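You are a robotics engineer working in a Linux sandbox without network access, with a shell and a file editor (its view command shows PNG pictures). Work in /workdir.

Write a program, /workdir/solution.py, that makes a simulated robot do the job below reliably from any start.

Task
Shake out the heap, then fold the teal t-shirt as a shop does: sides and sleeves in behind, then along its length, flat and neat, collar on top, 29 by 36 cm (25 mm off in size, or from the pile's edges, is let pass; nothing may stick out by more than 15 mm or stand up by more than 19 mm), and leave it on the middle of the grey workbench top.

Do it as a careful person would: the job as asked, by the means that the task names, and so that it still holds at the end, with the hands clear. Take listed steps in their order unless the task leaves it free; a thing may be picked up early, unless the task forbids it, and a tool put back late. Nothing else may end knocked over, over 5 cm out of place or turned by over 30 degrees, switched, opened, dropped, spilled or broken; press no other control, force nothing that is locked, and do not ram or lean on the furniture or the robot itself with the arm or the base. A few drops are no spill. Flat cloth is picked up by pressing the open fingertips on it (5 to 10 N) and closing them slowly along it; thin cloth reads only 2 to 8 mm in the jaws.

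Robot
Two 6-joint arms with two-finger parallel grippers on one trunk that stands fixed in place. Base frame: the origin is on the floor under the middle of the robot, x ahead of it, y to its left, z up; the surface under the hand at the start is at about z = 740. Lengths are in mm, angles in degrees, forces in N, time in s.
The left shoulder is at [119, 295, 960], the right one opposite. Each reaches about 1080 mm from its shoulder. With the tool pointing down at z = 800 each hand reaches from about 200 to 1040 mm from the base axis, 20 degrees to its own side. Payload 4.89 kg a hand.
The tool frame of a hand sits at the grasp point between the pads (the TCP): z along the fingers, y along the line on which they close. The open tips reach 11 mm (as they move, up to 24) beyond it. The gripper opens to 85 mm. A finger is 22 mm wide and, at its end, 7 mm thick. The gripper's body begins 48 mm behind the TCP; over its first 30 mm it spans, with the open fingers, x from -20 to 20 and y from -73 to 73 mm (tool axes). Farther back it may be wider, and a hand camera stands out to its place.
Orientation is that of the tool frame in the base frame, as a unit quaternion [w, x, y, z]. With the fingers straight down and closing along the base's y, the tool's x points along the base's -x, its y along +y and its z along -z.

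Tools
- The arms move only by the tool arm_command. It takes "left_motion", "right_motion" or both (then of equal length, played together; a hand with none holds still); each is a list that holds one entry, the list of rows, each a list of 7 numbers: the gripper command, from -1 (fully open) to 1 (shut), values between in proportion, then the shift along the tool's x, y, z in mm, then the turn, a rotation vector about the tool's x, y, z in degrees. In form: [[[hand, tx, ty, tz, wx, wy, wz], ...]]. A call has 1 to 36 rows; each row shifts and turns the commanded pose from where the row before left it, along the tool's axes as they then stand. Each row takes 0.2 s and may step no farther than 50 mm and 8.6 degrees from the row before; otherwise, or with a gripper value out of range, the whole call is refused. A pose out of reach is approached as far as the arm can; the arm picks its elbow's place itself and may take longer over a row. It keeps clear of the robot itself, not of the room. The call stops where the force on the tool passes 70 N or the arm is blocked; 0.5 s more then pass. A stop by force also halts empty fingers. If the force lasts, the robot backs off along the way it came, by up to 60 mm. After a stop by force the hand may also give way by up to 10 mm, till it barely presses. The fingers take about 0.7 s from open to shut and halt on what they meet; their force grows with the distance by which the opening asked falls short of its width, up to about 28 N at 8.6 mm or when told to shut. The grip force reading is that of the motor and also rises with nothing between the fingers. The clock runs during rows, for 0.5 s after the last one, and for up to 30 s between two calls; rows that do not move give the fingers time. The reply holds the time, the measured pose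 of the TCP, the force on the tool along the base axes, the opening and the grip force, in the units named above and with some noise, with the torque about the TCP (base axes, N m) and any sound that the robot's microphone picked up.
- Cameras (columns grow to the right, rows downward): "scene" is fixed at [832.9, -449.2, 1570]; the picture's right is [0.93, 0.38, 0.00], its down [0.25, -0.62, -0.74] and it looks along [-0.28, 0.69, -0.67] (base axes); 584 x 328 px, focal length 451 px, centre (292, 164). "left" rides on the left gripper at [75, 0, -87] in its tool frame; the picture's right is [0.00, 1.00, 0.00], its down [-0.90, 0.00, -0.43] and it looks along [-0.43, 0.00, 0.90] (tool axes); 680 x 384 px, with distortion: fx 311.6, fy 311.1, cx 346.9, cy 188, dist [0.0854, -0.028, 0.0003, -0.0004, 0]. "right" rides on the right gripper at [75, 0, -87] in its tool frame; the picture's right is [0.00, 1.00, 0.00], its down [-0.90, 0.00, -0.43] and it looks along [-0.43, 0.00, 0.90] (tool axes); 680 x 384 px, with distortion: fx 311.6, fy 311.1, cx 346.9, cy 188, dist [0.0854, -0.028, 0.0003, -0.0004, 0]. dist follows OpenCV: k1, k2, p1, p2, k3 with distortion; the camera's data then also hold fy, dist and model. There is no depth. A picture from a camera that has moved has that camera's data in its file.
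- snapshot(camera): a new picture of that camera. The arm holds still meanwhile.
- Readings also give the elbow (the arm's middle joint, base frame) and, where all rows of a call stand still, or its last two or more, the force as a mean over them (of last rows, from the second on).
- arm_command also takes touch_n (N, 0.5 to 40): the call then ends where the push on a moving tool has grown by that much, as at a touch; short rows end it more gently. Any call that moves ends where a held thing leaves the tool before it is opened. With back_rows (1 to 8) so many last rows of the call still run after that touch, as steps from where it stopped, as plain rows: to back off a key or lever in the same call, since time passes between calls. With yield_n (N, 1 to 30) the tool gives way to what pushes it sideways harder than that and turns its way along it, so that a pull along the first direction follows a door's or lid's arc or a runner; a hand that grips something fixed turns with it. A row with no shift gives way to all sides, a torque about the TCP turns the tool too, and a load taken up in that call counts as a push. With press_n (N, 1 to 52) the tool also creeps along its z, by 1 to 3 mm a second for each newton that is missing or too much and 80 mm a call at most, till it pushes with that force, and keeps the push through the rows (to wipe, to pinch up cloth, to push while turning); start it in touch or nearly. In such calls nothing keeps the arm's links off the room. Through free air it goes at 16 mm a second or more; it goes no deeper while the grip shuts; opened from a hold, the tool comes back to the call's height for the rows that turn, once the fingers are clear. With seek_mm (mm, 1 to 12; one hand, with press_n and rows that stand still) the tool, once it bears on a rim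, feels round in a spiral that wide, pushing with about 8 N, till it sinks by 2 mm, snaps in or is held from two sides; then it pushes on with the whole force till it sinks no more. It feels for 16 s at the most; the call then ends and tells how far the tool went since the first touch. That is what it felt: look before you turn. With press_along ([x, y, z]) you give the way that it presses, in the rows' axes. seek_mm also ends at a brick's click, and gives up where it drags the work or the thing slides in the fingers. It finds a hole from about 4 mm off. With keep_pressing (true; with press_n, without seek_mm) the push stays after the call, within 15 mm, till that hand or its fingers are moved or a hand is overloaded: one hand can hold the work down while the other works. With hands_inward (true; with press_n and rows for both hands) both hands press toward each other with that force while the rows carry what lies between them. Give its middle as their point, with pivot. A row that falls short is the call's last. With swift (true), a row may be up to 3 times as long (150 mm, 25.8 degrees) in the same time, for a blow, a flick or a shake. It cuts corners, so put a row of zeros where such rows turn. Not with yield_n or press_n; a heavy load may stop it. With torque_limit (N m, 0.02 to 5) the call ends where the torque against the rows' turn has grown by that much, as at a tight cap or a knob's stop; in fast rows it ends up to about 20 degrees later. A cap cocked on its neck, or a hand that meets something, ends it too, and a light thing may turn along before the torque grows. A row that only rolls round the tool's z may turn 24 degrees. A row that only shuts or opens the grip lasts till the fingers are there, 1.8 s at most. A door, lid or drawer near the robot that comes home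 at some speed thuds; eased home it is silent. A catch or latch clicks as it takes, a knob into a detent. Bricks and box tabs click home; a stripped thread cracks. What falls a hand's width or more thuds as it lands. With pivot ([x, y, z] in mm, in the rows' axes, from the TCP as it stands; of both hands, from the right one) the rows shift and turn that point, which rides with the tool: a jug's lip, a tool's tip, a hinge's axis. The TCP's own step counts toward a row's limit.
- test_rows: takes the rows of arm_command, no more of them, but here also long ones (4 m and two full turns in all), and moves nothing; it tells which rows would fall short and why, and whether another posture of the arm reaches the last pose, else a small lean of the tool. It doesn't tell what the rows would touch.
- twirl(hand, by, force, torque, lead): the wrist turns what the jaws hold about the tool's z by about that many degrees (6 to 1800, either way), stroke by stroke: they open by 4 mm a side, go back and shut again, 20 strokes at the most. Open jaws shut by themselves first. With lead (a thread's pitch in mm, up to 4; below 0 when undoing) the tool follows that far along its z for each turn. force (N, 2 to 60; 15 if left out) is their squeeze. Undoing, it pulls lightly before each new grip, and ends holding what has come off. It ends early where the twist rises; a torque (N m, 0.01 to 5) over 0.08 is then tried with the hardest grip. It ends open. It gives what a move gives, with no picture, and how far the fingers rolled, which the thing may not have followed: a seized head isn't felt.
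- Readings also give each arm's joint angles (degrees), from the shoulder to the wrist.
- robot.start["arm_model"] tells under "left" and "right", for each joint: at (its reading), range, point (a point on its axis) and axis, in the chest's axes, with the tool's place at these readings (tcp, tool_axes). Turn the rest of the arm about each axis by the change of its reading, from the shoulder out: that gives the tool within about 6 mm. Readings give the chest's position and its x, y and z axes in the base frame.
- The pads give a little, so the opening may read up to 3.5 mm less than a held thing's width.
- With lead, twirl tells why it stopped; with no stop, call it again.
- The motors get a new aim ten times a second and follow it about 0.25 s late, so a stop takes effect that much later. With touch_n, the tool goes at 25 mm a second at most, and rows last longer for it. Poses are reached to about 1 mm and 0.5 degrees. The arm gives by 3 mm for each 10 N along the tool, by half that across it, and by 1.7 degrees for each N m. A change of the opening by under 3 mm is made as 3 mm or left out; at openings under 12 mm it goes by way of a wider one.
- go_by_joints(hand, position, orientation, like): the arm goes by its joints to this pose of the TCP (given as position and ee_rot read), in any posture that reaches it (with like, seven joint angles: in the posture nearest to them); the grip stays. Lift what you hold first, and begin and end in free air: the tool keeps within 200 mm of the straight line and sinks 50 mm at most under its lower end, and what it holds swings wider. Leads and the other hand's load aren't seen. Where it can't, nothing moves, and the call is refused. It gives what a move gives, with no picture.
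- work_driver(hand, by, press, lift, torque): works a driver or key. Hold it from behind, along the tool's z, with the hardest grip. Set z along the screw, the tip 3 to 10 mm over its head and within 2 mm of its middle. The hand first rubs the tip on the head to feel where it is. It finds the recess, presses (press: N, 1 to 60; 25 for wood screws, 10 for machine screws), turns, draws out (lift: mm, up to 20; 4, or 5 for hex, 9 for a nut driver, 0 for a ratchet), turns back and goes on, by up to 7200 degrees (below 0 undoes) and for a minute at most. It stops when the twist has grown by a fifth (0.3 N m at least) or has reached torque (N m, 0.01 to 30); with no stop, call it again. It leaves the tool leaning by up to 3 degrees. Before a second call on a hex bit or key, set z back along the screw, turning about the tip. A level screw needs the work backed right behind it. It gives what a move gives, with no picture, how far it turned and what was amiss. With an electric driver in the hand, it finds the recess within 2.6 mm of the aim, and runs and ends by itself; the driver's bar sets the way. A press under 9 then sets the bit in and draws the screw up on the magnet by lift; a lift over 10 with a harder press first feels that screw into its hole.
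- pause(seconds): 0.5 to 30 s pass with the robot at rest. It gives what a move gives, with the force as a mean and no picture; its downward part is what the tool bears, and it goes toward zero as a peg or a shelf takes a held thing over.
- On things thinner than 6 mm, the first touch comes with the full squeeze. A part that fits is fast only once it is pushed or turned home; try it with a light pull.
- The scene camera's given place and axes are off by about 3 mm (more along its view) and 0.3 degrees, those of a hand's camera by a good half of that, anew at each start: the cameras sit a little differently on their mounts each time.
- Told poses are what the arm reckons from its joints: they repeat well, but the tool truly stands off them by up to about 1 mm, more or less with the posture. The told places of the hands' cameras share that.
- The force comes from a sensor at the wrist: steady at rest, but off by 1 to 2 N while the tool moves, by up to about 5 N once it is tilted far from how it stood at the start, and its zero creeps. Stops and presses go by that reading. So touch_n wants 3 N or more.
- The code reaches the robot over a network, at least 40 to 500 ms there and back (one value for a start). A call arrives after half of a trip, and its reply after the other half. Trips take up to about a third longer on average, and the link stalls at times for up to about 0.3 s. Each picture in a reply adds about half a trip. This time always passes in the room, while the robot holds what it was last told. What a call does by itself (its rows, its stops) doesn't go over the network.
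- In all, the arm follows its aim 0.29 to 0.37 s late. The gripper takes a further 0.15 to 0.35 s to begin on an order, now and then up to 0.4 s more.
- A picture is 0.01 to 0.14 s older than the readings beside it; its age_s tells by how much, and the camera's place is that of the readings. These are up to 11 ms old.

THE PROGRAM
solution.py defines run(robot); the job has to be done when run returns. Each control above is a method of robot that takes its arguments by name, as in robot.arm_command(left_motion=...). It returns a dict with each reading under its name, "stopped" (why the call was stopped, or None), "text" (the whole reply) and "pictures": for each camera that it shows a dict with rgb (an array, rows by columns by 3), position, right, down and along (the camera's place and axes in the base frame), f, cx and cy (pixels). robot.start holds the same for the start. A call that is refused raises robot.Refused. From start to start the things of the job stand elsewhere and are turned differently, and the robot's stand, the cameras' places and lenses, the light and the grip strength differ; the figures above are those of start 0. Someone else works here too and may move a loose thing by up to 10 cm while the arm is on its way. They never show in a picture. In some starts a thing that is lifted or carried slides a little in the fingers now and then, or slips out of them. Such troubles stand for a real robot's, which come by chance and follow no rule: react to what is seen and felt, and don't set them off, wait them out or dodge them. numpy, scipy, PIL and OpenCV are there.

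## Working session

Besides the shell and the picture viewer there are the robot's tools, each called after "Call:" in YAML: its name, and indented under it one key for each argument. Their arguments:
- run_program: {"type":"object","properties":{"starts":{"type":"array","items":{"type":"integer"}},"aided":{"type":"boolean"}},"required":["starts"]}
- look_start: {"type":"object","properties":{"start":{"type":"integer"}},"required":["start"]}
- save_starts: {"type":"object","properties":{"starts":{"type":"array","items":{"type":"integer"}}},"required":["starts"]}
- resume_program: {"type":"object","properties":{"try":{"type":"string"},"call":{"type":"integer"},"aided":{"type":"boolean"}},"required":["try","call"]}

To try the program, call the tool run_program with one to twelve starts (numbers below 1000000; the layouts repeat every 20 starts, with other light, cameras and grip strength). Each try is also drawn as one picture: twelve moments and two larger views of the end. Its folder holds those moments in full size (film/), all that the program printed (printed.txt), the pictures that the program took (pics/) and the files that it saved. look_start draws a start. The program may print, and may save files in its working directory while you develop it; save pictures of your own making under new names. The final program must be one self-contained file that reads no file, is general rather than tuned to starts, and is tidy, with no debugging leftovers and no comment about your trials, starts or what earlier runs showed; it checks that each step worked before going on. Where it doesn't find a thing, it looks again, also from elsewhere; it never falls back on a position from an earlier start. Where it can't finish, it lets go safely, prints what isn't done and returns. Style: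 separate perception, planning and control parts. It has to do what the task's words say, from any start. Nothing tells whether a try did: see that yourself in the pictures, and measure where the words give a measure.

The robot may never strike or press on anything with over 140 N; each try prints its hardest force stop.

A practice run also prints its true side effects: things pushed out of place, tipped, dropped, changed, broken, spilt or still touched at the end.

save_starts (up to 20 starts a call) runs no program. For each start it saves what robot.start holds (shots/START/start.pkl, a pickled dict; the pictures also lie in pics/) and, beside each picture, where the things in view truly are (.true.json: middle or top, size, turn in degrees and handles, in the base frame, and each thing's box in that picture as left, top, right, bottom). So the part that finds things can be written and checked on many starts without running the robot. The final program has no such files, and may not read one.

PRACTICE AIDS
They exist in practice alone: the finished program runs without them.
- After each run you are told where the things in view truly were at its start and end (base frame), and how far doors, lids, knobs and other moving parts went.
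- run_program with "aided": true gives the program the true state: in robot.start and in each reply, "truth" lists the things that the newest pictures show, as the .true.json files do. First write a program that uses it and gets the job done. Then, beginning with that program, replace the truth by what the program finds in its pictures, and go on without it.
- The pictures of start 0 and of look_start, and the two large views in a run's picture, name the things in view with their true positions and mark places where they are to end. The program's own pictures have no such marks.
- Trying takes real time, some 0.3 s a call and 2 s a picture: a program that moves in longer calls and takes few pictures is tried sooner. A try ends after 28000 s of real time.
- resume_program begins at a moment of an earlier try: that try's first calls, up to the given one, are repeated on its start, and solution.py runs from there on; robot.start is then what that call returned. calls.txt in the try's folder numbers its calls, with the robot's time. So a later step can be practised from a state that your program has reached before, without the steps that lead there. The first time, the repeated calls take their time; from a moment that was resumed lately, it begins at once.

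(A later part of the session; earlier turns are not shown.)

```bash
cd /workdir/dev; cat parts/a_geometry.py parts/b_view.py parts/c_bench.py parts/d_tips.py
```

```text
from collections import namedtuple
from itertools import islice, product

import cv2
import numpy as np
from scipy import ndimage, spatial
from scipy.spatial.transform import Rotation
from scipy.stats import theilslopes

HANDS = ("left", "right")
OPEN, PINCH_OPENING, SHUT = 85.0, 45.0, 0.0
CAMERA_AT = np.array([75.0, 0.0, -87.0])
CAMERA_PITCH = 25.5


# =============================================================================
# Geometry and kinematics
# =============================================================================
# A pose is [x, y, z, lean_x, lean_y, yaw]: the TCP, the horizontal way in which
# the fingers lean from straight down (its length is the angle) and the turn
# about the vertical. At yaw 0 the jaws close along y, camera towards the robot.

def vec(*values):
    return np.array(values, float)


def norm(v):
    return float(np.linalg.norm(v))


def unit(v):
    return np.asarray(v, float) / max(norm(v), 1e-9)


def heading(degrees):
    return vec(np.cos(np.radians(degrees)), np.sin(np.radians(degrees)))


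def bearing(v):
    return float(np.degrees(np.arctan2(v[1], v[0])))


def wrap(angle, period=360.0):
    return (angle + period / 2) % period - period / 2


def left_of(v):
    return vec(-v[1], v[0])


def cross(a, b):
    return vec(a[1] * b[2] - a[2] * b[1], a[2] * b[0] - a[0] * b[2], a[0] * b[1] - a[1] * b[0])


def turn(rotvec_degrees):
    return cv2.Rodrigues(np.radians(np.asarray(rotvec_degrees, float)))[0]


def tool_axes(pose):
    return turn([pose[4], -pose[3], 0]) @ turn([0, 0, pose[5]]) @ np.diag([-1.0, 1.0, -1.0])


def lean_and_yaw(axes):
    z = axes[:, 2]
    lean = unit(z[:2]) * np.degrees(np.arccos(np.clip(-z[2], -1, 1)))
    upright = turn([lean[1], -lean[0], 0]).T @ axes
    return lean, bearing(-upright[:2, 0])


def tip_depth(opening):
    """How far the fingertips reach beyond the TCP at this opening."""
    return float(np.sqrt(57.15 ** 2 - (opening / 2 - 5.4) ** 2) - 32.9)


class Arm:
    """The kinematics of one arm, from the robot's own model of it."""

    def __init__(self, hand, model, chest):
        self.side = 1.0 if hand == "left" else -1.0
        self.at = np.array(model["at"], float)
        self.points = np.array(model["point"], float) + chest
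        self.axes = np.array(model["axis"], float)
        self.tcp = np.array(model["tcp"], float) + chest
        self.base = self.points[0]
        p, across = self.points, self.axes[1]
        self.upper, self.fore = norm(cross(p[3] - p[1], across)), norm(cross(p[4] - p[3], across))
        self.span = self.upper + self.fore
        self.offset = abs((p[5] - p[0]) @ across)
        self.wrist = abs((p[6] - p[5]) @ self.axes[5])
        self.tool = norm(self.tcp - p[5] - self.axes[5] * ((p[6] - p[5]) @ self.axes[5]))

    def azimuth(self, point):
        """The bearing of the arm's plane when its wrist stands over this point."""
        d = np.asarray(point[:2]) - self.base[:2]
        return bearing(d) + self.side * np.degrees(np.arcsin(min(1.0, self.offset / norm(d))))

    def links(self, pose):
        """The two wrist centres and the roll joint's angle at this pose."""
        axes = tool_axes(pose)
        outer = pose[:3] - self.tool * axes[:, 2]
        azimuth = self.azimuth(outer)
        across = vec(*heading(azimuth + 90), 0)
        forward = unit(cross(axes[:, 2], across))
        inner = outer - self.wrist * forward + self.side * self.offset * across
        roll = np.degrees(np.arctan2(axes[:, 0] @ cross(axes[:, 2], forward), -axes[:, 0] @ forward))
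        return inner, outer, roll + 360 * round((pose[5] - azimuth - roll) / 360), abs(axes[:, 2] @ across)

    def reaches(self, pose, spare=12.0):
        inner, outer, roll, skew = self.links(pose)
        return (215 < norm(inner - self.base) < self.span - spare and abs(roll) < 171 and skew < 0.93
                and norm((outer - self.base)[:2]) > 290)

    def chain(self, pose):
        """Points along the arm at this pose: shoulder, elbow (both sides), wrists, knuckle, TCP, camera."""
        inner, outer = self.links(pose)[:2]
        axes, across = tool_axes(pose), vec(*heading(self.azimuth(outer) + 90), 0)
        far = min(norm(inner - self.base), self.span - 1)
        ahead = unit(inner - self.base)
        along = (far ** 2 + self.upper ** 2 - self.fore ** 2) / (2 * far)
        elbow = self.base + ahead * along + cross(ahead, across) * np.sqrt(max(self.upper ** 2 - along ** 2, 0))
        aside = -self.side * self.offset * across
        return np.array([self.base + aside, elbow + aside, elbow, inner, inner + aside, outer,
                         pose[:3] - 70 * axes[:, 2], pose[:3] + axes @ CAMERA_AT])

    def skeleton(self, angles):
        """Points along the arm, from its base to the TCP, at these joint angles."""
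        points, axes = np.vstack([self.points, self.tcp]), self.axes.copy()
        for i, change in enumerate(np.array(angles) - self.at):
            rotation = turn(axes[i] * change)
            points[i + 1:] = (points[i + 1:] - points[i]) @ rotation.T + points[i]
            axes[i + 1:] = axes[i + 1:] @ rotation.T
        across = axes[1]
        elbow = points[3] + across * ((points[1] - points[3]) @ across)
        knuckle = points[5] + axes[5] * ((points[6] - points[5]) @ axes[5])
        return np.array([points[0], points[1], elbow, points[3], points[4], points[5], knuckle, points[7]])


# =============================================================================
# Perception: pictures and the plan view made from them
# =============================================================================

CELL = 2.5
MAP_X, MAP_Y = np.arange(1450, 50, -CELL), np.arange(1150, -750, -CELL)
GRID = np.stack(np.meshgrid(MAP_X, MAP_Y, indexing="ij"), -1)


def to_cell(points):
    """Base (x, y) to the plan view's (column, row)."""
    return (vec(MAP_X[0], MAP_Y[0]) - np.asarray(points)[..., :2])[..., ::-1] / CELL


def to_base(cells):
    return vec(MAP_X[0], MAP_Y[0]) - np.asarray(cells, float)[..., ::-1] * CELL


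def sample(image, points):
    cells = to_cell(np.reshape(points, (-1, 2)))
    values = ndimage.map_coordinates(np.asarray(image, np.float32), cells.T[::-1], order=1)
    return values.reshape(np.shape(points)[:-1])


def disc(radius):
    size = 2 * int(round(radius / CELL)) + 1
    return cv2.getStructuringElement(cv2.MORPH_ELLIPSE, (size, size))


def morph(mask, operation, radius):
    return cv2.morphologyEx(mask.astype(np.uint8), operation, disc(radius)) > 0


def largest_blob(mask):
    count, labels, stats, _ = cv2.connectedComponentsWithStats(mask.astype(np.uint8))
    return labels == 1 + np.argmax(stats[1:, cv2.CC_STAT_AREA]) if count > 1 else mask > 0


def filled(polygon):
    mask = np.zeros(GRID.shape[:2], np.uint8)
    cv2.fillPoly(mask, [np.round(to_cell(polygon) * 8).astype(np.int32)], 1, shift=3)
    return mask > 0


class View:
    """One picture with its camera, and which of its pixels the robot hides."""

    def __init__(self, picture, balls, gains=(1.0, 1.0, 1.0)):
        self.rgb = np.asarray(picture["rgb"], np.float32) * np.float32(gains)
        self.eye = np.array(picture["position"], float)
        self.axes = np.array([picture["right"], picture["down"], picture["along"]], float)
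        self.focal = vec(picture["f"], picture.get("fy", picture["f"]))
        self.centre = vec(picture["cx"], picture["cy"])
        self.dist = np.array(picture.get("dist", np.zeros(5)), float)
        self.on_hand = "dist" in picture
        self.free = self._free_pixels(balls)

    def project(self, points):
        d = (np.asarray(points, np.float32) - self.eye.astype(np.float32)) @ self.axes.T.astype(np.float32)
        x, y = d[..., 0] / np.maximum(d[..., 2], 1), d[..., 1] / np.maximum(d[..., 2], 1)
        k1, k2, p1, p2, k3 = self.dist.tolist()
        r2 = np.minimum(x * x + y * y, 2.0)
        gain = 1 + r2 * (k1 + r2 * (k2 + r2 * k3))
        u = x * gain + 2 * p1 * x * y + p2 * (r2 + 2 * x * x)
        v = y * gain + 2 * p2 * x * y + p1 * (r2 + 2 * y * y)
        pixels = np.stack([u, v], -1) * self.focal + self.centre
        return np.where(((d[..., 2] > 1) & (r2 < 2.0))[..., None], pixels, -99).astype(np.float32)

    def rays(self, pixels):
        flat = ((np.asarray(pixels, float) - self.centre) / self.focal).reshape(-1, 1, 2)
        flat = cv2.undistortPoints(flat, np.eye(3), self.dist)[:, 0]
        rays = np.column_stack([flat, np.ones(len(flat))]) @ self.axes
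        return rays / np.linalg.norm(rays, axis=1, keepdims=True)

    def _free_pixels(self, balls):
        height, width = self.rgb.shape[:2]
        pixels = np.stack(np.meshgrid(np.arange(1.5, width, 4), np.arange(1.5, height, 4)), -1)
        towards = balls[:, :3] - self.eye
        distance = np.linalg.norm(towards, axis=1)
        apart = distance > balls[:, 3] + 15
        cosine = self.rays(pixels) @ (towards / distance[:, None])[apart].T
        hidden = (cosine > np.sqrt(1 - (balls[apart, 3] / distance[apart]) ** 2)).any(1)
        free = (~hidden).reshape(pixels.shape[:2]).astype(np.float32)
        return cv2.resize(free, (width, height)) > 0.9

    def grey_gains(self, centre, height):
        """The colour gains that make the bench top round this place look grey."""
        spots = GRID[::4, ::4][np.linalg.norm(GRID[::4, ::4] - centre, axis=-1) < 400]
        pixels = np.round(self.project(np.column_stack([spots, np.full(len(spots), height)]))).astype(int)
        pixels = pixels[((pixels >= 0) & (pixels < self.free.shape[::-1])).all(1)]
        pixels = pixels[self.free[pixels[:, 1], pixels[:, 0]]]
        colours = self.rgb[pixels[:, 1], pixels[:, 0]] + 1 if len(pixels) > 100 else self.rgb[self.free] + 1
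        return np.median(colours[:, 1:2] / colours, axis=0)

    def tealness(self):
        """Per pixel: about 0 on anything grey, about 1 on the shirt."""
        smooth = cv2.GaussianBlur(self.rgb, (0, 0), 0.7) + 4
        cool = np.minimum(smooth[..., 1], smooth[..., 2] + 10)
        tint = 1 - smooth[..., 0] / cool
        teal = tint[self.free & (cool > 50) & (tint > 0.28)]
        return tint / (np.median(teal) if len(teal) > 300 else 0.42)

    def plan(self, height):
        """Where each cell of the plan view at this height lies in the picture, and its weight."""
        points = np.dstack([GRID, np.full(GRID.shape[:2], height)]).astype(np.float32)
        pixels = self.project(points)
        border = cv2.distanceTransform(np.pad(self.free[1:-1, 1:-1], 1).astype(np.uint8), cv2.DIST_L2, 3)
        fade = cv2.remap(np.minimum(border / 12, 1), pixels, None, cv2.INTER_LINEAR)
        distance = np.linalg.norm(points - self.eye.astype(np.float32), axis=-1)
        sharpness = (self.focal[0] / distance) ** 2 * ((self.eye[2] - height) / distance) ** 3
        return pixels, (fade * sharpness * (1.0 if self.on_hand else 0.1)).astype(np.float32)


def robot_balls(arms, readings):
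    """Spheres (x, y, z, radius) that together cover both arms and grippers."""
    balls = []
    for hand, arm in arms.items():
        chain = arm.skeleton(readings[hand + "_joint angles"])
        for a, b, radius in zip(chain[:-2], chain[1:-1], (85, 75, 80, 62, 65, 65)):
            balls += [[*(a + (b - a) * t), radius] for t in np.linspace(0, 1, int(norm(b - a) / 40) + 2)]
        w, x, y, z = readings[hand + "_ee_rot"]
        axes, jaw = Rotation.from_quat([x, y, z, w]).as_matrix(), readings[hand + "_width"] / 2
        tip = tip_depth(2 * jaw)
        parts = [(0, 0, -190, 50), (0, 0, -150, 50), (0, 0, -110, 48), (75, 0, -95, 38), (40, 0, -120, 30)]
        for side in (-1, 1):
            parts += [(x, side * (jaw + 4), tip - back, 7.5) for x in (-7, 7) for back in (4, 12, 20, 28, 36)]
            parts += [(0, side * (jaw + out), tip - back, radius) for out, back, radius in
                      ((8, 22, 11), (12, 36, 14), (14, 50, 19), (28, 52, 17), (0, 60, 22), (30, 70, 22))]
        balls += [[*(readings[hand + "_position"] + axes @ part[:3]), part[3]] for part in np.array(parts)]
    return np.array(balls)


class PlanView:
    """Several views merged into one map of the bench top, seen from straight above."""

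    def __init__(self, views, height):
        self.views, self.height = views, height
        self.layers = [view.plan(height) for view in views]
        self.weight = sum(weight for _, weight in self.layers)
        self.seen = self.weight > 1e-4
        self.teal = self.merge([np.clip(view.tealness(), -0.3, 1.3) for view in views])

    def merge(self, images):
        """The weighted mean of these images, one for each of the first views."""
        total, weights = 0, 1e-9
        for image, (pixels, weight) in zip(images, self.layers):
            flat = cv2.remap(np.asarray(image, np.float32), pixels, None, cv2.INTER_LINEAR)
            total, weights = total + flat.T * weight.T, weights + weight.T
        return (total / weights).T

    def cloth(self):
        mask = morph(self.teal > 0.5, cv2.MORPH_OPEN, 3)
        return ndimage.binary_fill_holes(largest_blob(morph(mask, cv2.MORPH_CLOSE, 3)))


# =============================================================================
# Perception: the bench and what else stands on it
# =============================================================================

class Bench:
    """The bench top: its edges in the base frame, its height, and the part that is free."""

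    def __init__(self, near, far, right, left, top):
        self.near, self.far, self.right, self.left, self.top = near, far, right, left, top
        self.middle = vec(near + far, right + left) / 2
        self.things = np.zeros((0, 2))

    def area(self, margin=0.0):
        return ((GRID[..., 0] > self.near + margin) & (GRID[..., 0] < self.far - margin)
                & (GRID[..., 1] > self.right + margin) & (GRID[..., 1] < self.left - margin))

    def free_from(self):
        """The y at which the free part of the top begins."""
        return self.things[:, 1].max(initial=self.middle[1] - 330)

    def note_things(self, things):
        """Take these outline points for the things on the bench, if they now stand farther in than was known."""
        if things[:, 1].max(initial=-np.inf) > self.free_from() + 30:
            self.things = things

    def is_free(self, point):
        return self.near < point[0] < self.far and self.free_from() < point[1] < self.left


def colour_steps(plan, axis):
    """How sharply the colour changes along one axis of the plan view; nan where nothing is seen."""
    total, weights = 0, 0
    for view, (pixels, weight) in zip(plan.views, plan.layers):
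        flat = cv2.GaussianBlur(cv2.remap(np.log(view.rgb + 8), pixels, None, cv2.INTER_LINEAR), (0, 0), 1.2)
        change = np.roll(flat, 3, axis) - np.roll(flat, -3, axis)
        shade = change.mean(-1, keepdims=True)
        usable = morph(weight > 1e-4, cv2.MORPH_ERODE, 15) * (1.0 if view.on_hand else 0.3)
        total = total + usable * (0.5 * np.abs(shade[..., 0]) + 2 * np.linalg.norm(change - shade, axis=-1))
        weights = weights + usable
    return np.where(weights > 0, total / np.maximum(weights, 1e-6), np.nan)


def find_bench(plan, inside):
    """The bench round this point of it, by the first long straight edge to each side; None if one is unseen."""
    def edge(steps, places, across, band, start, way):
        lines = steps[:, (across > band[0]) & (across < band[1])]
        enough = np.isfinite(lines).sum(1) > 40
        strength = np.zeros(len(places))
        strength[enough] = np.nanpercentile(lines[enough], 35, axis=1)
        order = np.argsort(way * places)
        order = order[way * (places[order] - start) > 200]
        hits = np.flatnonzero(strength[order] > 0.13)
        if not len(hits):
            return None
        close = order[hits[0]:hits[0] + 8]
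        return float(np.average(places[close], weights=np.maximum(strength[close] - strength[close].max() / 2, 0)))

    along_x, along_y = colour_steps(plan, 0), colour_steps(plan, 1).T
    band = (inside[1] - 250, inside[1] + 500)
    near, far = (edge(along_x, MAP_X, MAP_Y, band, inside[0], way) for way in (-1, 1))
    if near is None or far is None:
        return None
    right, left = (edge(along_y, MAP_Y, MAP_X, (near + 20, far - 20), inside[1], way) for way in (-1, 1))
    return None if right is None or left is None else Bench(near, far, right, left, plan.height)


def find_things(views, bench):
    """Outline points of whatever else stands on the bench, to the right of the shirt."""
    plan = PlanView([view for view in views if view.on_hand], bench.top + 35)
    steps = np.fmax(colour_steps(plan, 0), colour_steps(plan, 1))
    shirt = morph(plan.teal > 0.25, cv2.MORPH_DILATE, 40)
    edges = (np.nan_to_num(steps) > 0.11) & bench.area(45) & ~shirt & (GRID[..., 1] < bench.middle[1] - 100)
    count, labels, stats, _ = cv2.connectedComponentsWithStats(edges.astype(np.uint8))
    long = [i for i in range(1, count) if max(stats[i, 2:4]) * CELL > 110]
    return GRID[np.isin(labels, long)][::5]


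# =============================================================================
# Perception: the ends of the cloth
# =============================================================================

def tip_towards(mask, direction, inset=24.0):
    """A place to pinch just inside the cloth's farthest point that way, and the bearing into the cloth there."""
    points = GRID[morph(mask, cv2.MORPH_OPEN, 5)]
    reach = points @ direction
    tip = points[reach > reach.max() - 3]
    tip = tip[np.argmin(np.linalg.norm(tip - tip.mean(0), axis=1))]
    inwards = unit(points[np.linalg.norm(points - tip, axis=1) < 60].mean(0) - tip)
    return tip + inwards * inset, bearing(inwards)


def lowest_height(view, line):
    """The height of the lowest cloth that hangs on the vertical line through this point; None if none shows."""
    mask = largest_blob(morph((view.tealness() > 0.55) & view.free, cv2.MORPH_OPEN, 5))
    rows, columns = np.nonzero(mask[::2, ::2])
    if len(rows) < 40:
        return None
    rays = view.rays(np.column_stack([columns, rows]) * 2.0)
    across = line - view.eye[:2]
    return float(np.min(view.eye[2] + rays[:, 2] * (across @ across) / np.maximum(rays[:, :2] @ across, 1e-6)))
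```

```bash
cd /workdir/dev; cat parts/e_shirt.py parts/f_strip.py parts/k_poses.py parts/m_control.py
```

```text
# =============================================================================
# Perception: the shirt's outline
# =============================================================================
# The shirt's own frame has u across it from the middle and v up from the hem.

HALF_WIDTH, LENGTH, SHIRT_AREA = 240.0, 680.0, 350000.0
HEM_CORNER, ARMPIT, CUFF_LOW, CUFF_TIP = vec(HALF_WIDTH, 0), vec(HALF_WIDTH, 401), vec(287, 388), vec(369, 516)
NECK_SIDE, COLLAR_TIP, NAPE = vec(90, 668), vec(77, LENGTH), vec(0, 656)
SEAMS = {"hem": (vec(0, 0), HEM_CORNER), "side": (HEM_CORNER, ARMPIT), "cuff": (ARMPIT, CUFF_LOW, CUFF_TIP),
         "shoulder": (CUFF_TIP, vec(202, 618), NECK_SIDE), "neck": (NECK_SIDE, COLLAR_TIP, vec(45, 661), NAPE)}
HALF_OUTLINE = np.vstack([corner for corners in SEAMS.values() for corner in corners]).astype(np.float32)


def shoulder_height(u):
    line = np.array(SEAMS["shoulder"][::-1])
    return float(np.interp(abs(u), line[:, 0], line[:, 1]))


class Pattern:
    """Points along the flat shirt's outline between two heights, with their outward normals, part and side."""

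    def __init__(self, low, high, step=8.0):
        rows = [((a + (b - a) * t) * (side, 1), -left_of(unit(b - a)) * (side, 1), (name, side))
                for name, corners in SEAMS.items() for a, b in zip(corners[:-1], corners[1:])
                for t in np.arange(0.5, max(1, round(norm(b - a) / step))) / max(1, round(norm(b - a) / step))
                for side in (-1, 1)]
        points, normals, self.parts = zip(*[row for row in rows if low <= row[0][1] <= high])
        self.points, self.normals, self.low, self.high = np.array(points), np.array(normals), low, high
        self.tree = spatial.cKDTree(np.hstack([self.points, 22 * self.normals]))


WHOLE, TOP, BOTTOM = Pattern(-np.inf, np.inf), Pattern(360, np.inf), Pattern(-np.inf, 220)


class Outline:
    """Evenly spaced points along a blob's edge, with their outward normals."""

    def __init__(self, mask, step=8.0):
        contour = max(cv2.findContours(mask.astype(np.uint8), cv2.RETR_EXTERNAL, cv2.CHAIN_APPROX_NONE)[0], key=len)
        points = ndimage.gaussian_filter1d(to_base(contour[:, 0]), 1.5, axis=0, mode="wrap")
        run = np.concatenate([[0], np.cumsum(np.linalg.norm(np.diff(points, axis=0), axis=1))])
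        points = np.column_stack([np.interp(np.arange(0, run[-1], step), run, points[:, k]) for k in (0, 1)])
        tangents = np.roll(points, -1, 0) - np.roll(points, 1, 0)
        normals = tangents[:, ::-1] * (1, -1) / np.maximum(np.linalg.norm(tangents, axis=1, keepdims=True), 1e-6)
        self.normals = normals * np.sign(np.sum(normals * (points - points.mean(0))))
        self.points = points + self.normals * CELL / 2

    def keep(self, chosen):
        self.points, self.normals = self.points[chosen], self.normals[chosen]


class Placement:
    """A pattern laid over the plan view: the middle of its hem, and the bearing from there to the collar."""

    def __init__(self, origin, angle, pattern=WHOLE):
        self.origin, self.angle, self.pattern = np.array(origin, float), angle, pattern
        self.up = heading(angle)
        self.axes = np.array([-left_of(self.up), self.up])

    def at(self, u, v):
        return self.origin + vec(u, v) @ self.axes

    def own(self, points):
        return (np.asarray(points) - self.origin) @ self.axes.T

    def misfit(self, outline):
        """For each outline point: how far it is off the pattern, how far outwards, and the pattern's normal there."""
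        own = self.own(outline.points)
        distance, index = self.pattern.tree.query(np.hstack([own, 22 * outline.normals @ self.axes.T]))
        normals = self.pattern.normals[index]
        return distance, np.sum((own - self.pattern.points[index]) * normals, 1), normals @ self.axes

    def refined(self, outline, widths=(25, 18, 12, 9, 9)):
        placement = self
        for width in widths:
            distance, off, normal = placement.misfit(outline)
            weight = np.exp(-(distance / width) ** 2 / 4)
            pivot = np.average(outline.points, axis=0, weights=weight + 1e-9)
            lever = outline.points - pivot
            slopes = np.column_stack([normal, (lever[:, 0] * normal[:, 1] - lever[:, 1] * normal[:, 0]) / 300])
            slopes = slopes * weight[:, None]
            step = np.linalg.solve(slopes.T @ slopes + 0.3 * np.eye(3), slopes.T @ (off * weight))
            shift = step[:2] + left_of(placement.origin - pivot) * step[2] / 300
            placement = Placement(placement.origin + shift, placement.angle + np.degrees(step[2] / 300), self.pattern)
        return placement

    def score(self, outline):
        """The length of outline that lies on the pattern, less what sticks out of it."""
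        depth = np.array([cv2.pointPolygonTest(HALF_OUTLINE, (abs(u) + 1e-3, v), True)
                          for u, v in self.own(outline.points).tolist() if self.pattern.low < v < self.pattern.high])
        on = np.exp(-(self.misfit(outline)[0] / 11) ** 2 / 2)
        return 8.0 * float(on.sum() - np.clip(-depth / 40 - 0.4, 0, 1.5).sum())

    def matched(self, outline, within=14.0):
        """The share of each part and side of the pattern that the outline follows."""
        tree = spatial.cKDTree(np.hstack([self.own(outline.points), 12 * outline.normals @ self.axes.T]))
        near = tree.query(np.hstack([self.pattern.points, 12 * self.pattern.normals]))[0] < within
        return {part: float(np.mean(near[[p == part for p in self.pattern.parts]])) for part in set(self.pattern.parts)}

    def end(self, outline, pattern, shifts):
        """The best placement of one end of the shirt alone; pleats may have drawn it in from this one."""
        tries = [Placement(self.origin + shift * self.up, self.angle, pattern).refined(outline) for shift in shifts]
        return max(tries, key=lambda placement: placement.score(outline))


def place_pattern(outline):
    """The ways in which the flat shirt can lie under this outline, as (score, placement), best first."""
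    guesses, size, step, middle = [], 240, 10.0, outline.points.mean(0)
    for angle in range(0, 360, 5):
        axes = Placement((0, 0), angle).axes
        i, j = np.nonzero(outline.normals @ (WHOLE.normals @ axes).T > 0.96)
        cells = np.clip((outline.points[i] - WHOLE.points[j] @ axes - middle) / step + size / 2, 0, size - 1)
        votes = np.zeros((size, size), np.float32)
        np.add.at(votes, tuple(cells.astype(int).T), 1)
        votes = cv2.GaussianBlur(votes, (0, 0), 1.0)
        for _ in range(2):
            peak = np.unravel_index(np.argmax(votes), votes.shape)
            guesses.append((float(votes[peak]), (vec(*peak) + 0.5 - size / 2) * step + middle, angle))
            cv2.circle(votes, (int(peak[1]), int(peak[0])), 6, 0, -1)
    placements = [Placement(origin, angle).refined(outline)
                  for _, origin, angle in sorted(guesses, key=lambda guess: -guess[0])[:36]]
    return sorted(((placement.score(outline), placement) for placement in placements), key=lambda entry: -entry[0])


def find_print(plan, mask):
    """The cells in which the white chest print shows."""
    light = plan.merge([view.rgb[..., 0] for view in plan.views if view.on_hand])
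    inner = morph(mask, cv2.MORPH_ERODE, 12)
    usual = np.median(light[inner]) if inner.any() else np.inf
    return GRID[inner & (light > 2.0 * usual) & (plan.teal < 0.6)]


class Layout:
    """How the shirt lies on the bench, as one look shows it."""

    def __init__(self, plan, bench):
        self.bench = bench
        self.mask = plan.cloth() & bench.area()
        self.share = self.mask.sum() * CELL ** 2 / SHIRT_AREA
        self.found, self.known, self.score = self.share > 0.03, False, 0.0
        if not self.found:
            return
        self.outline = Outline(self.mask)
        self.outline.keep((sample(bench.area(8), self.outline.points) > 0.5)
                          & (sample(plan.seen, self.outline.points + 8 * self.outline.normals) > 0.9))
        self.print = find_print(plan, self.mask)
        self.print_area = len(self.print) * CELL ** 2
        found = sorted(((score + self._print_agrees(placement), placement)
                        for score, placement in place_pattern(self.outline)), key=lambda entry: -entry[0])
        self.score, self.whole = found[0]
        self.rival = max([0] + [score for score, other in found if abs(wrap(other.angle - self.whole.angle)) > 30])
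        self.known = self.score > 560 and self.score - self.rival > 180
        self.top = self.whole.end(self.outline, TOP, range(0, -121, -30))
        self.bottom = self.whole.end(self.outline, BOTTOM, range(0, 121, 30))
        self.matched = {**self.top.matched(self.outline), **self.bottom.matched(self.outline)}

    def _print_agrees(self, placement):
        if self.print_area < 200:
            return 0.0
        u, v = placement.own(self.print).T
        return 300.0 * float(np.mean((np.abs(u) < 120) & (v > 370) & (v < 560)))

    def edge_along(self, start, direction, reach=45.0):
        """How far from the start the cloth ends that way, if it does so within reach."""
        steps = np.arange(-reach, reach, 1.0)
        inside = sample(self.mask, start + steps[:, None] * direction) > 0.5
        return float(steps[inside].max()) + 0.5 if inside[0] and not inside[-1] else None

    def side_edge(self, side, about, heights=range(30, 620, 45)):
        """The cloth's edge on one side, near this distance from the middle, as rows of (v, distance)."""
        offs = [(v, self.edge_along(self.whole.at(side * about, v), side * self.whole.axes[0], 60)) for v in heights]
        return np.array([(v, about + off) for v, off in offs if off is not None]).reshape(-1, 2)

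    def side_is_flat(self, side):
        """Whether the body lies flat and square on this side, from the hem to the shoulder."""
        pleated = norm(self.top.at(side * 150, 330) - self.bottom.at(side * 150, 330)) > 35
        return bool(not pleated and self.matched["side", side] > 0.6 and self.matched["hem", side] > 0.7
                    and self.matched["shoulder", side] > 0.35)


class Oblong:
    """The folded shirt measured as an oblong whose length runs near a given bearing."""

    def __init__(self, mask, angle):
        u, v = np.arange(-330, 331, 2.0), np.arange(-480, 481, 2.0)
        grid = np.stack(np.meshgrid(u, v), -1)
        self.place = Placement(GRID[mask].mean(0), angle)
        for _ in range(3):
            inside = sample(mask, self.place.origin + grid @ self.place.axes) > 0.5
            rows = np.flatnonzero(inside.sum(1) > 0.6 * inside.sum(1).max())[8:-8]
            low = u[inside[rows].argmax(1)] - 1
            high = u[len(u) - 1 - inside[rows, ::-1].argmax(1)] + 1
            slope, middle = theilslopes((low + high)[::4] / 2, v[rows][::4])[:2]
            measured, self.place = self.place, Placement(self.place.at(middle, 0),
                                                         self.place.angle - np.degrees(np.arctan(slope)))
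        self.place, self.heights, self.sides = measured, v[rows], np.array([low, high])
        columns = np.flatnonzero(np.abs(u) < 110)
        self.bottom = float(np.median(v[inside[:, columns].argmax(0)])) - 1
        self.top = float(np.percentile(v[len(v) - 1 - inside[::-1, columns].argmax(0)], 93)) + 1
        self.width, self.length = float(np.median(high - low)), self.top - self.bottom
        own = self.place.own(GRID[mask])
        self.sticks_out = float(max(np.abs(own[:, 0]).max() - self.width / 2, self.bottom - own[:, 1].min(),
                                    own[:, 1].max() - self.top))
        self.middle = self.place.at(0, (self.top + self.bottom) / 2)

    def side_at(self, side, v):
        return float(np.median(self.sides[int(side > 0), np.abs(self.heights - v) < 40]))


# =============================================================================
# Planning: poses that the arms can reach
# =============================================================================

class Mishap(Exception):
    """A step cannot be done, or did not do what it should."""


def raised(pose, height):
    return pose + vec(0, 0, height, 0, 0, 0)


def all_raised(poses, height):
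    return {hand: raised(pose, height) for hand, pose in poses.items()}


def with_jaws(poses, opening):
    return {hand: np.append(pose, opening) for hand, pose in poses.items()}


def air_pose(arm, point, yaw, lean=(0.0, 0.0), most=110):
    """A pose at this point that leans as asked, or outwards or inwards from that as the reach demands."""
    outwards = unit(np.asarray(point[:2]) - arm.base[:2])
    for extra in [*range(0, most + 1, 4), *range(-4, -61, -4)]:
        pose = vec(*point, *(outwards * extra + lean), yaw)
        if arm.reaches(pose, 16):
            return pose
    return None


def air_poses(arms, points, yaws, least=0.0):
    """Poses for the hands at these points, all drawn towards the robot by the same step until they are in reach."""
    shift = vec(0, 0, 0)
    for _ in range(80):
        poses = {hand: air_pose(arms[hand], point + shift, yaws[hand], least * unit((point - arms[hand].base)[:2]))
                 for hand, point in points.items()}
        stuck = [hand for hand, pose in poses.items() if pose is None]
        if not stuck:
            return poses
        arm = arms[stuck[0]]
        home = arm.base + vec(450, -arm.side * 100, 200) - points[stuck[0]] - shift
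        shift += 10 * unit(home * (1, 1 if len(points) == 1 else 0.2, 1))
    raise Mishap("no pose within reach")


def arm_balls(arm, pose):
    chain, share = arm.chain(pose), np.linspace(0, 1, 8)[:, None]
    return np.vstack([np.column_stack([a + (b - a) * share, np.full(8, radius)])
                      for a, b, radius in zip(chain[:-1], chain[1:], (105, 105, 52, 45, 45, 48, 35))])


def gap_between(left, right):
    return float(np.min(spatial.distance.cdist(left[:, :3], right[:, :3]) - left[:, 3:] - right[:, 3]))


def clearance(arms, poses):
    """The smallest gap between the two arms at these poses."""
    return gap_between(*(arm_balls(arms[hand], poses[hand]) for hand in HANDS))


def route(arms, start, goal):
    """Waypoints from these poses to those on which the arms keep apart: together, in turn, or by a wider place."""
    def least_gap(stops):
        legs = zip([start, *stops], stops)
        return min(clearance(arms, {hand: a[hand] + (b[hand] - a[hand]) * t for hand in HANDS})
                   for a, b in legs for t in np.linspace(0.1, 0.9, 9))

    def ways(a, b):
        return [[b], [{**a, "right": b["right"]}, b], [{**a, "left": b["left"]}, b]]

    options = ways(start, goal)
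    apart = vec(*unit(goal["left"][:2] - goal["right"][:2]) + vec(0, 0.5), 0) * 45
    wide = {hand: air_pose(arms[hand], pose[:3] + apart * arms[hand].side + vec(0, 0, 30), pose[5], pose[3:5])
            for hand, pose in goal.items()}
    if all(pose is not None for pose in wide.values()):
        options += [stops + [goal] for stops in ways(start, wide)]
    aside = air_pose(arms["right"], start["right"][:3] + vec(-30, -260, 70), start["right"][5])
    if aside is not None:
        options.append([{**start, "right": aside}, {**goal, "right": aside}, goal])
    enough = min(40.0, clearance(arms, start), clearance(arms, goal))
    return max(options, key=lambda stops: min(least_gap(stops), enough))


def carry_poses(arms, start, tips):
    """Poses that take the shut fingertips of both hands through these points, leaning as little as reach and room
    allow; None if there are none."""
    leans = [vec(0, 0)] + [heading(way) * angle for way in range(0, 360, 45) for angle in (10, 20, 30, 42, 55, 70)]
    best = [(0.0, [start])]
    for points in tips:
        choices = []
        for hand in HANDS:
            room = points[hand][2] - min(step[hand][2] for step in tips)
            poses = [tip_pose(points[hand], lean, start[hand][5], SHUT) for lean in leans if norm(lean) < 43 + room / 3]
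            choices.append([(pose, arm_balls(arms[hand], pose)) for pose in poses if arms[hand].reaches(pose, 16)])
        pairs = sorted(((norm(left[3:5]) + norm(right[3:5]) + 4 * max(0.0, 35 - gap_between(left_balls, right_balls)),
                         {"left": left, "right": right})
                        for left, left_balls in choices[0] for right, right_balls in choices[1]), key=lambda p: p[0])
        if not pairs:
            return None
        best = [min(((total + cost + sum(norm((poses[hand] - path[-1][hand])[3:5]) ** 2 for hand in HANDS) / 30,
                      path + [poses]) for total, path in best), key=lambda entry: entry[0])
                for cost, poses in pairs[:40]]
    return min(best, key=lambda entry: entry[0])[1][1:]


def camera_pose(arm, eye, target, yaw):
    """A pose from which the hand's camera looks at the target, from the eye or as near as the arm gets."""
    eye = np.array(eye, float)
    for _ in range(60):
        along = unit(target - eye)
        for twist in (0, -15, 15, -30):
            top = vec(*-heading(yaw + twist), 0)
            top = unit(top - along * (top @ along))
            axes = np.column_stack([top, np.cross(along, top), along]) @ turn([0, CAMERA_PITCH, 0])
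            lean, spin = lean_and_yaw(axes)
            pose = vec(*(eye - axes @ CAMERA_AT), *lean, yaw + wrap(spin - yaw))
            if arm.reaches(pose):
                return pose
        eye += 15 * unit(arm.base + vec(400, -arm.side * 150, 300) - eye)
    raise Mishap("no view within reach")


def tip_pose(point, lean, yaw, opening):
    """The pose that puts the lowest part of the fingertips at this point."""
    pose = vec(*point, *lean, yaw)
    axes = tool_axes(pose)
    pose[:3] -= axes[:, 2] * tip_depth(opening)
    pose[2] += 11 * abs(axes[2, 0])
    return pose


def pinch_choices(arm, point, closing, near_yaw, most_skew):
    """Yields (cost, pose) with both fingertips on the point: upright and closing along this bearing come first."""
    options = [(abs(skew) + abs(lean) + abs(yaw - near_yaw) / 10, lean, yaw)
               for skew in range(-most_skew, most_skew + 1, 15) for lean in (-45, -36, -28, -20, -10, 0, 10, 20, 28, 35)
               for yaw in wrap(closing - 90 + skew, 180) + vec(-180, 0, 180) if abs(yaw - arm.azimuth(point)) < 190]
    for cost, lean, yaw in sorted(options) if norm(point[:2] - arm.base[:2]) < 1060 else []:
        pose = tip_pose(point, heading(yaw) * lean, yaw, PINCH_OPENING)
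        if arm.reaches(pose) and arm.reaches(raised(pose, 70)):
            yield cost, pose


# =============================================================================
# Control: moving the hands and taking pictures
# =============================================================================

class Rig:
    """The robot as the job uses it: poses in the base frame in, readings out."""

    def __init__(self, robot):
        self.robot = robot
        self.readings = robot.start
        chest = np.array(robot.start["chest position"], float)
        self.arms = {hand: Arm(hand, robot.start["arm_model"][hand], chest) for hand in HANDS}
        self.jaws = {hand: min(OPEN, self.width(hand)) for hand in HANDS}
        self.gains = {}

    def width(self, hand):
        return self.readings[hand + "_width"]

    def grip(self, hand):
        return self.readings[hand + "_grasp_force"]

    def holds(self, hand):
        return self.jaws[hand] == SHUT and self.width(hand) > 1.5

    def force(self, hand):
        return np.array(self.readings[hand + "_wrist_force"], float)

    def pose(self, hand):
        w, x, y, z = self.readings[hand + "_ee_rot"]
        lean, yaw = lean_and_yaw(Rotation.from_quat([x, y, z, w]).as_matrix())
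        pose = vec(*self.readings[hand + "_position"], *lean, yaw)
        roll = self.arms[hand].side * self.readings[hand + "_joint angles"][6]
        pose[5] += 360 * round((roll - self.arms[hand].links(pose)[2]) / 360)
        return pose

    def poses(self, hands=HANDS):
        return {hand: self.pose(hand) for hand in hands}

    def view(self, camera):
        picture = self.robot.snapshot(camera=camera)["pictures"][camera]
        return View(picture, robot_balls(self.arms, self.readings), self.gains.get(camera, 1.0))

    def move(self, *legs, **options):
        """Play legs in turn. A leg maps hands to a pose, or to a pose and a jaw opening;
        "speed" (mm a row) or "rows" set its pace."""
        hands = [hand for hand in HANDS if any(hand in leg for leg in legs)]
        now = {hand: np.append(self.pose(hand), self.jaws[hand]) for hand in hands}
        tracks = {hand: [] for hand in hands}
        swift = any(leg.get("speed", 45) > 48 for leg in legs)
        for leg in legs:
            goal = {hand: np.append(leg.get(hand, []), now[hand][len(leg.get(hand, [])):]) for hand in hands}
            count = leg.get("rows", 1)
            for hand in hands:
                change = goal[hand] - now[hand]
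                count = max(count, int(np.ceil(norm(change[:3]) / leg.get("speed", 45))),
                            int(np.ceil(np.hypot(norm(change[3:5]), change[5]) / (20 if swift else 6.6))))
            for hand in hands:
                for step in range(1, count + 1):
                    state = now[hand] + (goal[hand] - now[hand]) * step / count
                    state[6] = goal[hand][6]
                    tracks[hand].append(state)
            now = goal
        return self.play(tracks, **({"swift": True} if swift else {}), **options)

    def play(self, tracks, **options):
        """Run equally long tracks of states (pose and jaw opening); tells why they stopped early, if so."""
        length = len(next(iter(tracks.values())))
        for first in range(0, length, 36):
            motions = {}
            for hand, track in tracks.items():
                last, rows = self.pose(hand), []
                for state in track[first:first + 36]:
                    axes = tool_axes(last)
                    spin = Rotation.from_matrix(axes.T @ tool_axes(state)).as_rotvec(degrees=True)
                    rows.append([float(np.clip(1 - 2 * state[6] / OPEN, -1, 1)),
                                 *(axes.T @ (state[:3] - last[:3])).tolist(), *spin.tolist()])
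                    last = state
                motions[hand + "_motion"] = [rows]
                self.jaws[hand] = float(last[6])
            self.readings = self.robot.arm_command(**motions, **options)
            if self.readings["stopped"]:
                return self.readings["stopped"]
        return None

    def travel(self, goal, opening=PINCH_OPENING):
        """The legs that take these hands to these poses with the arms kept apart."""
        start = self.poses()
        return [{**stop, **with_jaws({hand: stop[hand] for hand in goal}, opening), "speed": 140}
                for stop in route(self.arms, start, {**start, **goal})]
```

```bash
cd /workdir/dev; cat d1.py d2.py devlog.py build.py; echo ------; cat x1.py; echo -----; cat res.sh; tail -20 results.txt; cat queue.txt; ls ../runs/020_start6 | head -30
```

```text
from devlog import log
import os,re,pickle
START=int(re.findall(r'\d+',os.getcwd())[-1]) if 'start' in os.getcwd() else 0
_print=print
def print(*a): _print(*a); log('>>',*a)
def describe(l):
    if l.score: log('LOOK share %.2f score %.0f rival %.0f angle %.0f print %.0f'%(l.share,l.score,l.rival,l.whole.angle,l.print_area),' '.join('%s %.1f/%.1f'%(k,l.matched[k,-1],l.matched[k,1]) for k in SEAMS))
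_pinch=Handler.pinch
def pinch(s,spots,aside=(),**c):
    p=pinch_poses(s.arms,s.bench,spots,**c); log('pinch',p and {h:q.round().tolist() for h,q in p.items()}); _pinch(s,spots,aside,**c)
Handler.pinch=pinch
_relay=Handler.relay
def relay(s,layout,hold,face_up):
    log('HOLD',hold.side,hold.on_line,{h:layout.whole.own(p.point).round().tolist() for h,p in hold.spots.items()},'face up',face_up,np.round(overhangs(layout,hold)),np.round(strip_place(s.arms,s.bench))); _relay(s,layout,hold,face_up)
Handler.relay=relay
class Dev(Job):
    def survey(s):
        l=super().survey(); b=s.bench
        pickle.dump((b.near,b.far,b.right,b.left,b.top,b.things,s.rig.gains),open('bench.pkl','wb'))
        log('bench',np.round([b.near,b.far,b.right,b.left]),b.free_from()); return l
    def look(s):
        l=super().look(); describe(l)
        if s.stage>=STRIP and l.found:
            o=s.shape=Oblong(l.mask,s.collar_way); w=o.sides[1]-o.sides[0]; sh=s.rig.robot.shirt()
            s.line='stage %d widths %s len %.0f out %.0f angle %.0f mid %s'%(s.stage,[int(np.median(a)) for a in np.array_split(w,5)],o.length,o.sticks_out,o.place.angle,o.middle.round())
            if sh:
                c=np.array(sh['corners'])[:,:2]; own=np.array(sh['own_corners'])
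                s.line+=' | true sides %s top %d hem from top %s z %s'%(np.linalg.norm(c-np.roll(c,1,0),axis=1).round(),sh['top_z'],(o.place.own(own[:2,:2])-(0,o.top)).round().tolist(),own[:,2])
            log('SHAPE',s.line)
        return l
    def inspect(s):
        rig,b,c=s.rig,s.bench,s.shape.middle
        rig.move(*rig.travel({'left':camera_pose(rig.arms['left'],vec(c[0]-200,c[1]+330,b.top+200),vec(*c,b.top),-60),'right':camera_pose(rig.arms['right'],vec(c[0]-300,c[1]-230,b.top+200),vec(*c,b.top),40)},OPEN))
        rig.view('left'); rig.view('right')
VAR={5:dict(),6:dict(TURN_HEIGHT=240),7:dict(TURN_HEIGHT=295),9:dict(TUCK_GRIP=70,TURN_GRIP=75),10:dict(TUCK_GRIP=95,TURN_GRIP=105),12:dict(TUCK_GRIP=75)}
def run(robot):
    globals().update(VAR.get(START,{})); log(VAR.get(START))
    s=Dev(Logged(robot)); print(s.run())
    if s.stage==PILE: s.inspect()
"""Development only: wraps the robot to log calls, pictures and truth."""
import time,pickle,numpy as np
class Logged:
    def __init__(s,robot):
        s._r=robot; s.Refused=robot.Refused; s.t0=time.time(); s.n=0; s.k=0
        s.start=dict(robot.start); s.last=s.start; s.truth=s.start.get('truth')
        if 'arm_model' not in s.start:
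            s.start['arm_model']=pickle.load(open('/workdir/shots/0/start.pkl','rb'))['arm_model']
    def shirt(s):
        sh=[t for t in (s.truth or []) if 'shirt' in t['name']]
        return sh[0] if sh else None
    def __getattr__(s,name):
        f=getattr(s._r,name)
        def g(**kw):
            t=time.time(); r=f(**kw); s.k+=1
            if r.get('truth'): s.truth=r['truth']
            if name=='snapshot':
                cam=kw['camera']
                pickle.dump(dict(pic=r['pictures'][cam],truth=r.get('truth'),state={k:v for k,v in s.last.items() if k not in('pictures','text')},cam=cam),open('s%03d_%s.pkl'%(s.k,cam),'wb'))
                sh=s.shirt()
                log('  #%d snap'%s.k,cam,'' if not sh or not r.get('truth') else 'oc %s neck %s open %.2f top %d'%(np.array(sh['own_corners'],int).tolist(),np.array(sh['neck'],int).tolist(),sh['lies_open'],sh['top_z']))
            elif 'time' in r:
                hs=[h for h in('left','right') if h+'_motion' in kw]
                log('  #%d [%4.0f +%.0f] t=%.1f (+%.1f, %s rows)'%(s.k,time.time()-s.t0,time.time()-t,r['time'],r['time']-s.last.get('time',0),len(kw[hs[0]+'_motion'][0]) if hs else name),{k:v for k,v in kw.items() if 'motion' not in k} or '',*['%s %s F%s w%.1f g%.0f'%(h[0].upper(),np.round(r[h+'_position']).astype(int).tolist(),r[h+'_wrist_force'],r[h+'_width'],r[h+'_grasp_force']) for h in hs],r['stopped'] or '',*[l for l in r['text'].split('\n') if not l.startswith(('left_','right_','time','chest','left joints','right joints','stopped'))])
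                s.last=r
            return r
        return g
def log(*a):
    with open('log.txt','a') as f: print(*a,file=f)
"""build.py EXP... : solution.py = parts + experiment files (development build)"""
import sys,glob
src=''.join(open(f).read() for f in sorted(glob.glob('/workdir/dev/parts/*.py')))
open('/workdir/dev/sol.py','w').write(src)
if len(sys.argv)>1:
    src+='\n\nimport sys; sys.path.insert(0,"/workdir/dev")\nfrom devlog import Logged\n'+''.join(open(f).read() for f in sys.argv[1:])
    open('/workdir/solution.py','w').write(src)
------
import json,glob
def next_case():
    lines=open('/workdir/dev/queue.txt').read().strip().split('\n')
    open('/workdir/dev/queue.txt','w').write('\n'.join(lines[1:])+'\n')
    return eval('dict(%s)'%lines[0])
def saved_views(run,names,arms,gains):
    out=[]
    for n in names:
        d=pickle.load(open('/workdir/runs/%s/%s.pkl'%(run,n),'rb')); out.append(View(d['pic'],robot_balls(arms,d['state']),gains[d['cam']]))
    return out
class X(Job):
    def restore(s,run):
        *e,things,s.rig.gains=pickle.load(open('/workdir/runs/%s/bench.pkl'%run,'rb')); s.bench=Bench(*e); s.bench.things=things
    def pinch(s,spots,opening=PINCH_OPENING,other={},skew=45,near_yaw=70,above=4,force=7):
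        rig,b=s.rig,s.bench
        poses=pinch_poses(s.arms,b,spots,opening,near_yaw,skew)
        if poses is None: raise Mishap('unreachable pinch')
        log('pinch',{h:p.round().tolist() for h,p in poses.items()})
        down={h:raised(p,above) for h,p in poses.items()}
        legs=s.travel({**{h:raised(p,70) for h,p in poses.items()},**other})
        for leg in legs: leg.update({h:[*leg[h],opening] for h in poses})
        rig.move(*legs,{**{h:raised(p,12) for h,p in down.items()},'speed':60},down)
        s.arrived(down)
        for _ in range(3):
            if all(rig.force(h)[2]>2.5 for h in poses): break
            rig.move({**{h:raised(rig.pose(h),-0.5) for h in poses},'rows':2},press_n=force)
        rise=tip_depth(0)-tip_depth(opening); P={h:rig.pose(h) for h in poses}
        rig.move({**{h:raised(P[h],-0.4) for h in P},'rows':2},{**{h:[*raised(P[h],rise),SHUT] for h in P},'rows':4},press_n=force)
        weak=[h for h in P if rig.readings[h+'_grasp_force']<12]
        if weak and s.C.get('regrip'):
            rig.move({**{h:[*raised(rig.pose(h),1),14] for h in weak},'rows':3},{**{h:[*raised(rig.pose(h),1.5),SHUT] for h in weak},'rows':3})
        s.holding(poses)
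    def fold_length(s,strip):
        rig,b,C=s.rig,s.bench,s.C; p=strip.place; v=strip.top-C.get('top',350)
        mid=(strip.side_at(1,v)+strip.side_at(-1,v))/2
        own={side:vec(mid+side*C['u'],v) for side in(-1,1)}
        sides=dict(zip(HANDS,sorted(own,key=lambda k:-p.at(*own[k])[0])))
        if C.get('single'): sides={'left':sides['left']}
        spots={h:Spot(p.at(*own[k]),p.angle) for h,k in sides.items()}
        s.pinch(spots,opening=C.get('open',48),near_yaw=0,above=4,force=C.get('force',7),skew=C.get('skew',45),other={} if len(sides)==2 else air_poses(s.arms,{'right':vec(450,-250,1200)},{'right':180}))
        H=C.get('H',345); e=C.get('e',3); va=v+C.get('go',340); v1=va-C.get('back',370)
        steps=[(v+3,35),(v+(va-v)*0.1,100),(v+(va-v)*0.5,H*0.75),(va,H),(va-50,H-25),(va-200,170),(v1+50,60),(v1+15,30),(v1,24)]
        tips=[{h:vec(*p.at(own[k][0]+k*e*min(z/100,1),w)+vec(C.get('dx',-50)*np.clip((i-1)/2,0,1),0),b.top+z) for h,k in sides.items()} for i,(w,z) in enumerate(steps)]
        f,g=C.get('up',45),C.get('down',45); speeds=[35,f,f,f,g,g,g,min(g,45),20]
        if 'tilt' in C:
            P=s.poses(); legs=[]
            for t,(w,z),sp in zip(tips,steps,speeds):
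                leg={h:tip_pose(t[h],P[h][3:5]-k*p.axes[0]*C['tilt']*np.clip((z-30)/70,0,1),P[h][5],SHUT) for h,k in sides.items()}
                log('   ',{h:(q.round().tolist(),s.arms[h].reaches(q)) for h,q in leg.items()},len(leg)>1 and round(clearance(s.arms,leg)))
                legs.append({**leg,'speed':sp})
        else: legs=s.carry(tips,speeds)
        if C.get('peek'): rig.move(*legs[:4]); rig.view('scene'); legs=legs[4:]
        rig.move(*legs); s.holding(sides); s.release(list(sides),30)
    def report(s,angle):
        layout=s.look(18); o=s.measure(layout,angle,'PILE'); w=o.sides[1]-o.sides[0]
        sh=s.robot.shirt(); c=np.array(sh['corners'])[:,:2] if sh else None
        line='%s | widths %s len %.0f mid %s'%(s.C,[int(np.median(a)) for a in np.array_split(w,5)],o.length,o.middle.round())
        if sh: line+=' | true sides %s top %d hem %.0f'%(np.linalg.norm(c-np.roll(c,1,0),axis=1).round(),sh['top_z'],norm(np.subtract(*sh['own_corners'][:2])))
        print(line); open('/workdir/dev/results.txt','a').write(os.getcwd().split('/')[-1]+' '+line+'\n')
        return o
def run(robot):
    s=X(Logged(robot)); s.C=next_case(); run_='011_start16'; s.restore(run_)
    layout=Layout(PlanView(saved_views(run_,['s067_left','s068_right','s069_scene'],s.arms,s.rig.gains),750),s.bench)
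    strip=s.measure(layout,-89,'STRIP')
    s.fold_length(strip); o=s.report(strip.place.angle)
    if s.C.get('press'):
        for dv in (-110,0,110):
            pts={h:o.place.at(k*125,(o.top+o.bottom)/2+dv) for h,k in(('left',-1),('right',1))}
            if pts['left'][0]<pts['right'][0]: pts={'left':pts['right'],'right':pts['left']}
            poses=pinch_poses(s.arms,s.bench,{h:Spot(q,o.place.angle) for h,q in pts.items()},45,0,45)
            s.rig.move(*s.travel({h:raised(q,70) for h,q in poses.items()},45),{h:raised(q,8) for h,q in poses.items()})
            s.rig.move({**{h:raised(s.rig.pose(h),-0.5) for h in HANDS},'rows':6},press_n=25)
            s.rig.move(s.lift(HANDS,70))
        s.report(strip.place.angle)
-----
date; cd /workdir; tail -n $1 dev/results.txt; for r in $(ls -d runs/* | tail -$1); do grep -E "6 rows. ..press_n" $r/log.txt | cut -c1-190; done
cd dev; python planshow.py /tmp/a.png 4 1.6 $(ls ../runs | tail -$1 | sed 's/$/:0/')
012_start16 {'u': 105, 'up': 130, 'down': 130, 'skew': 45, 'press': 1} | widths [306, 323, 340, 360, 378] len 351 mid [697. 283.] | true sides [381. 313. 286. 296.] top 786 hem 333
012_start16 {'u': 105, 'up': 130, 'down': 130, 'skew': 45, 'press': 1} | widths [306, 320, 341, 359, 380] len 346 mid [698. 285.] | true sides [384. 313. 292. 294.] top 782 hem 335
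013_start16 {'u': 75, 'up': 130, 'down': 130, 'skew': 45} | widths [290, 298, 312, 324, 332] len 346 mid [704. 282.] | true sides [302. 327. 315. 287.] top 786 hem 247
014_start16 {'u': 75, 'up': 45, 'down': 45, 'skew': 45} | widths [292, 300, 310, 328, 332] len 350 mid [704. 278.] | true sides [302. 336. 306. 286.] top 789 hem 227
015_start16 {'u': 55, 'tilt': 0} | widths [260, 276, 314, 302, 304] len 348 mid [656. 277.] | true sides [312. 314. 293. 234.] top 787 hem 165
016_start16 {'u': 0, 'single': 1, 'tilt': 0, 'peek': 1} | widths [192, 221, 249, 258, 246] len 310 mid [664. 249.] | true sides [256. 256. 126. 339.] top 810 hem 176
017_start16 {'u': 90, 'tilt': 0, 'e': -20} | widths [270, 282, 298, 322, 330] len 348 mid [648. 280.] | true sides [294. 315. 302. 257.] top 783 hem 164

bench.pkl
calls.txt
film
film.png
log.txt
pics
printed.txt
s002_left.pkl
s003_right.pkl
s004_scene.pkl
s008_right.pkl
s011_right.pkl
s016_right.pkl
s018_right.pkl
s027_left.pkl
s028_right.pkl
s029_scene.pkl
s038_left.pkl
s039_right.pkl
s040_scene.pkl
s050_left.pkl
s051_right.pkl
s052_scene.pkl
s061_left.pkl
s062_right.pkl
s063_scene.pkl
s071_left.pkl
s072_right.pkl
s073_scene.pkl
s077_left.pkl
```

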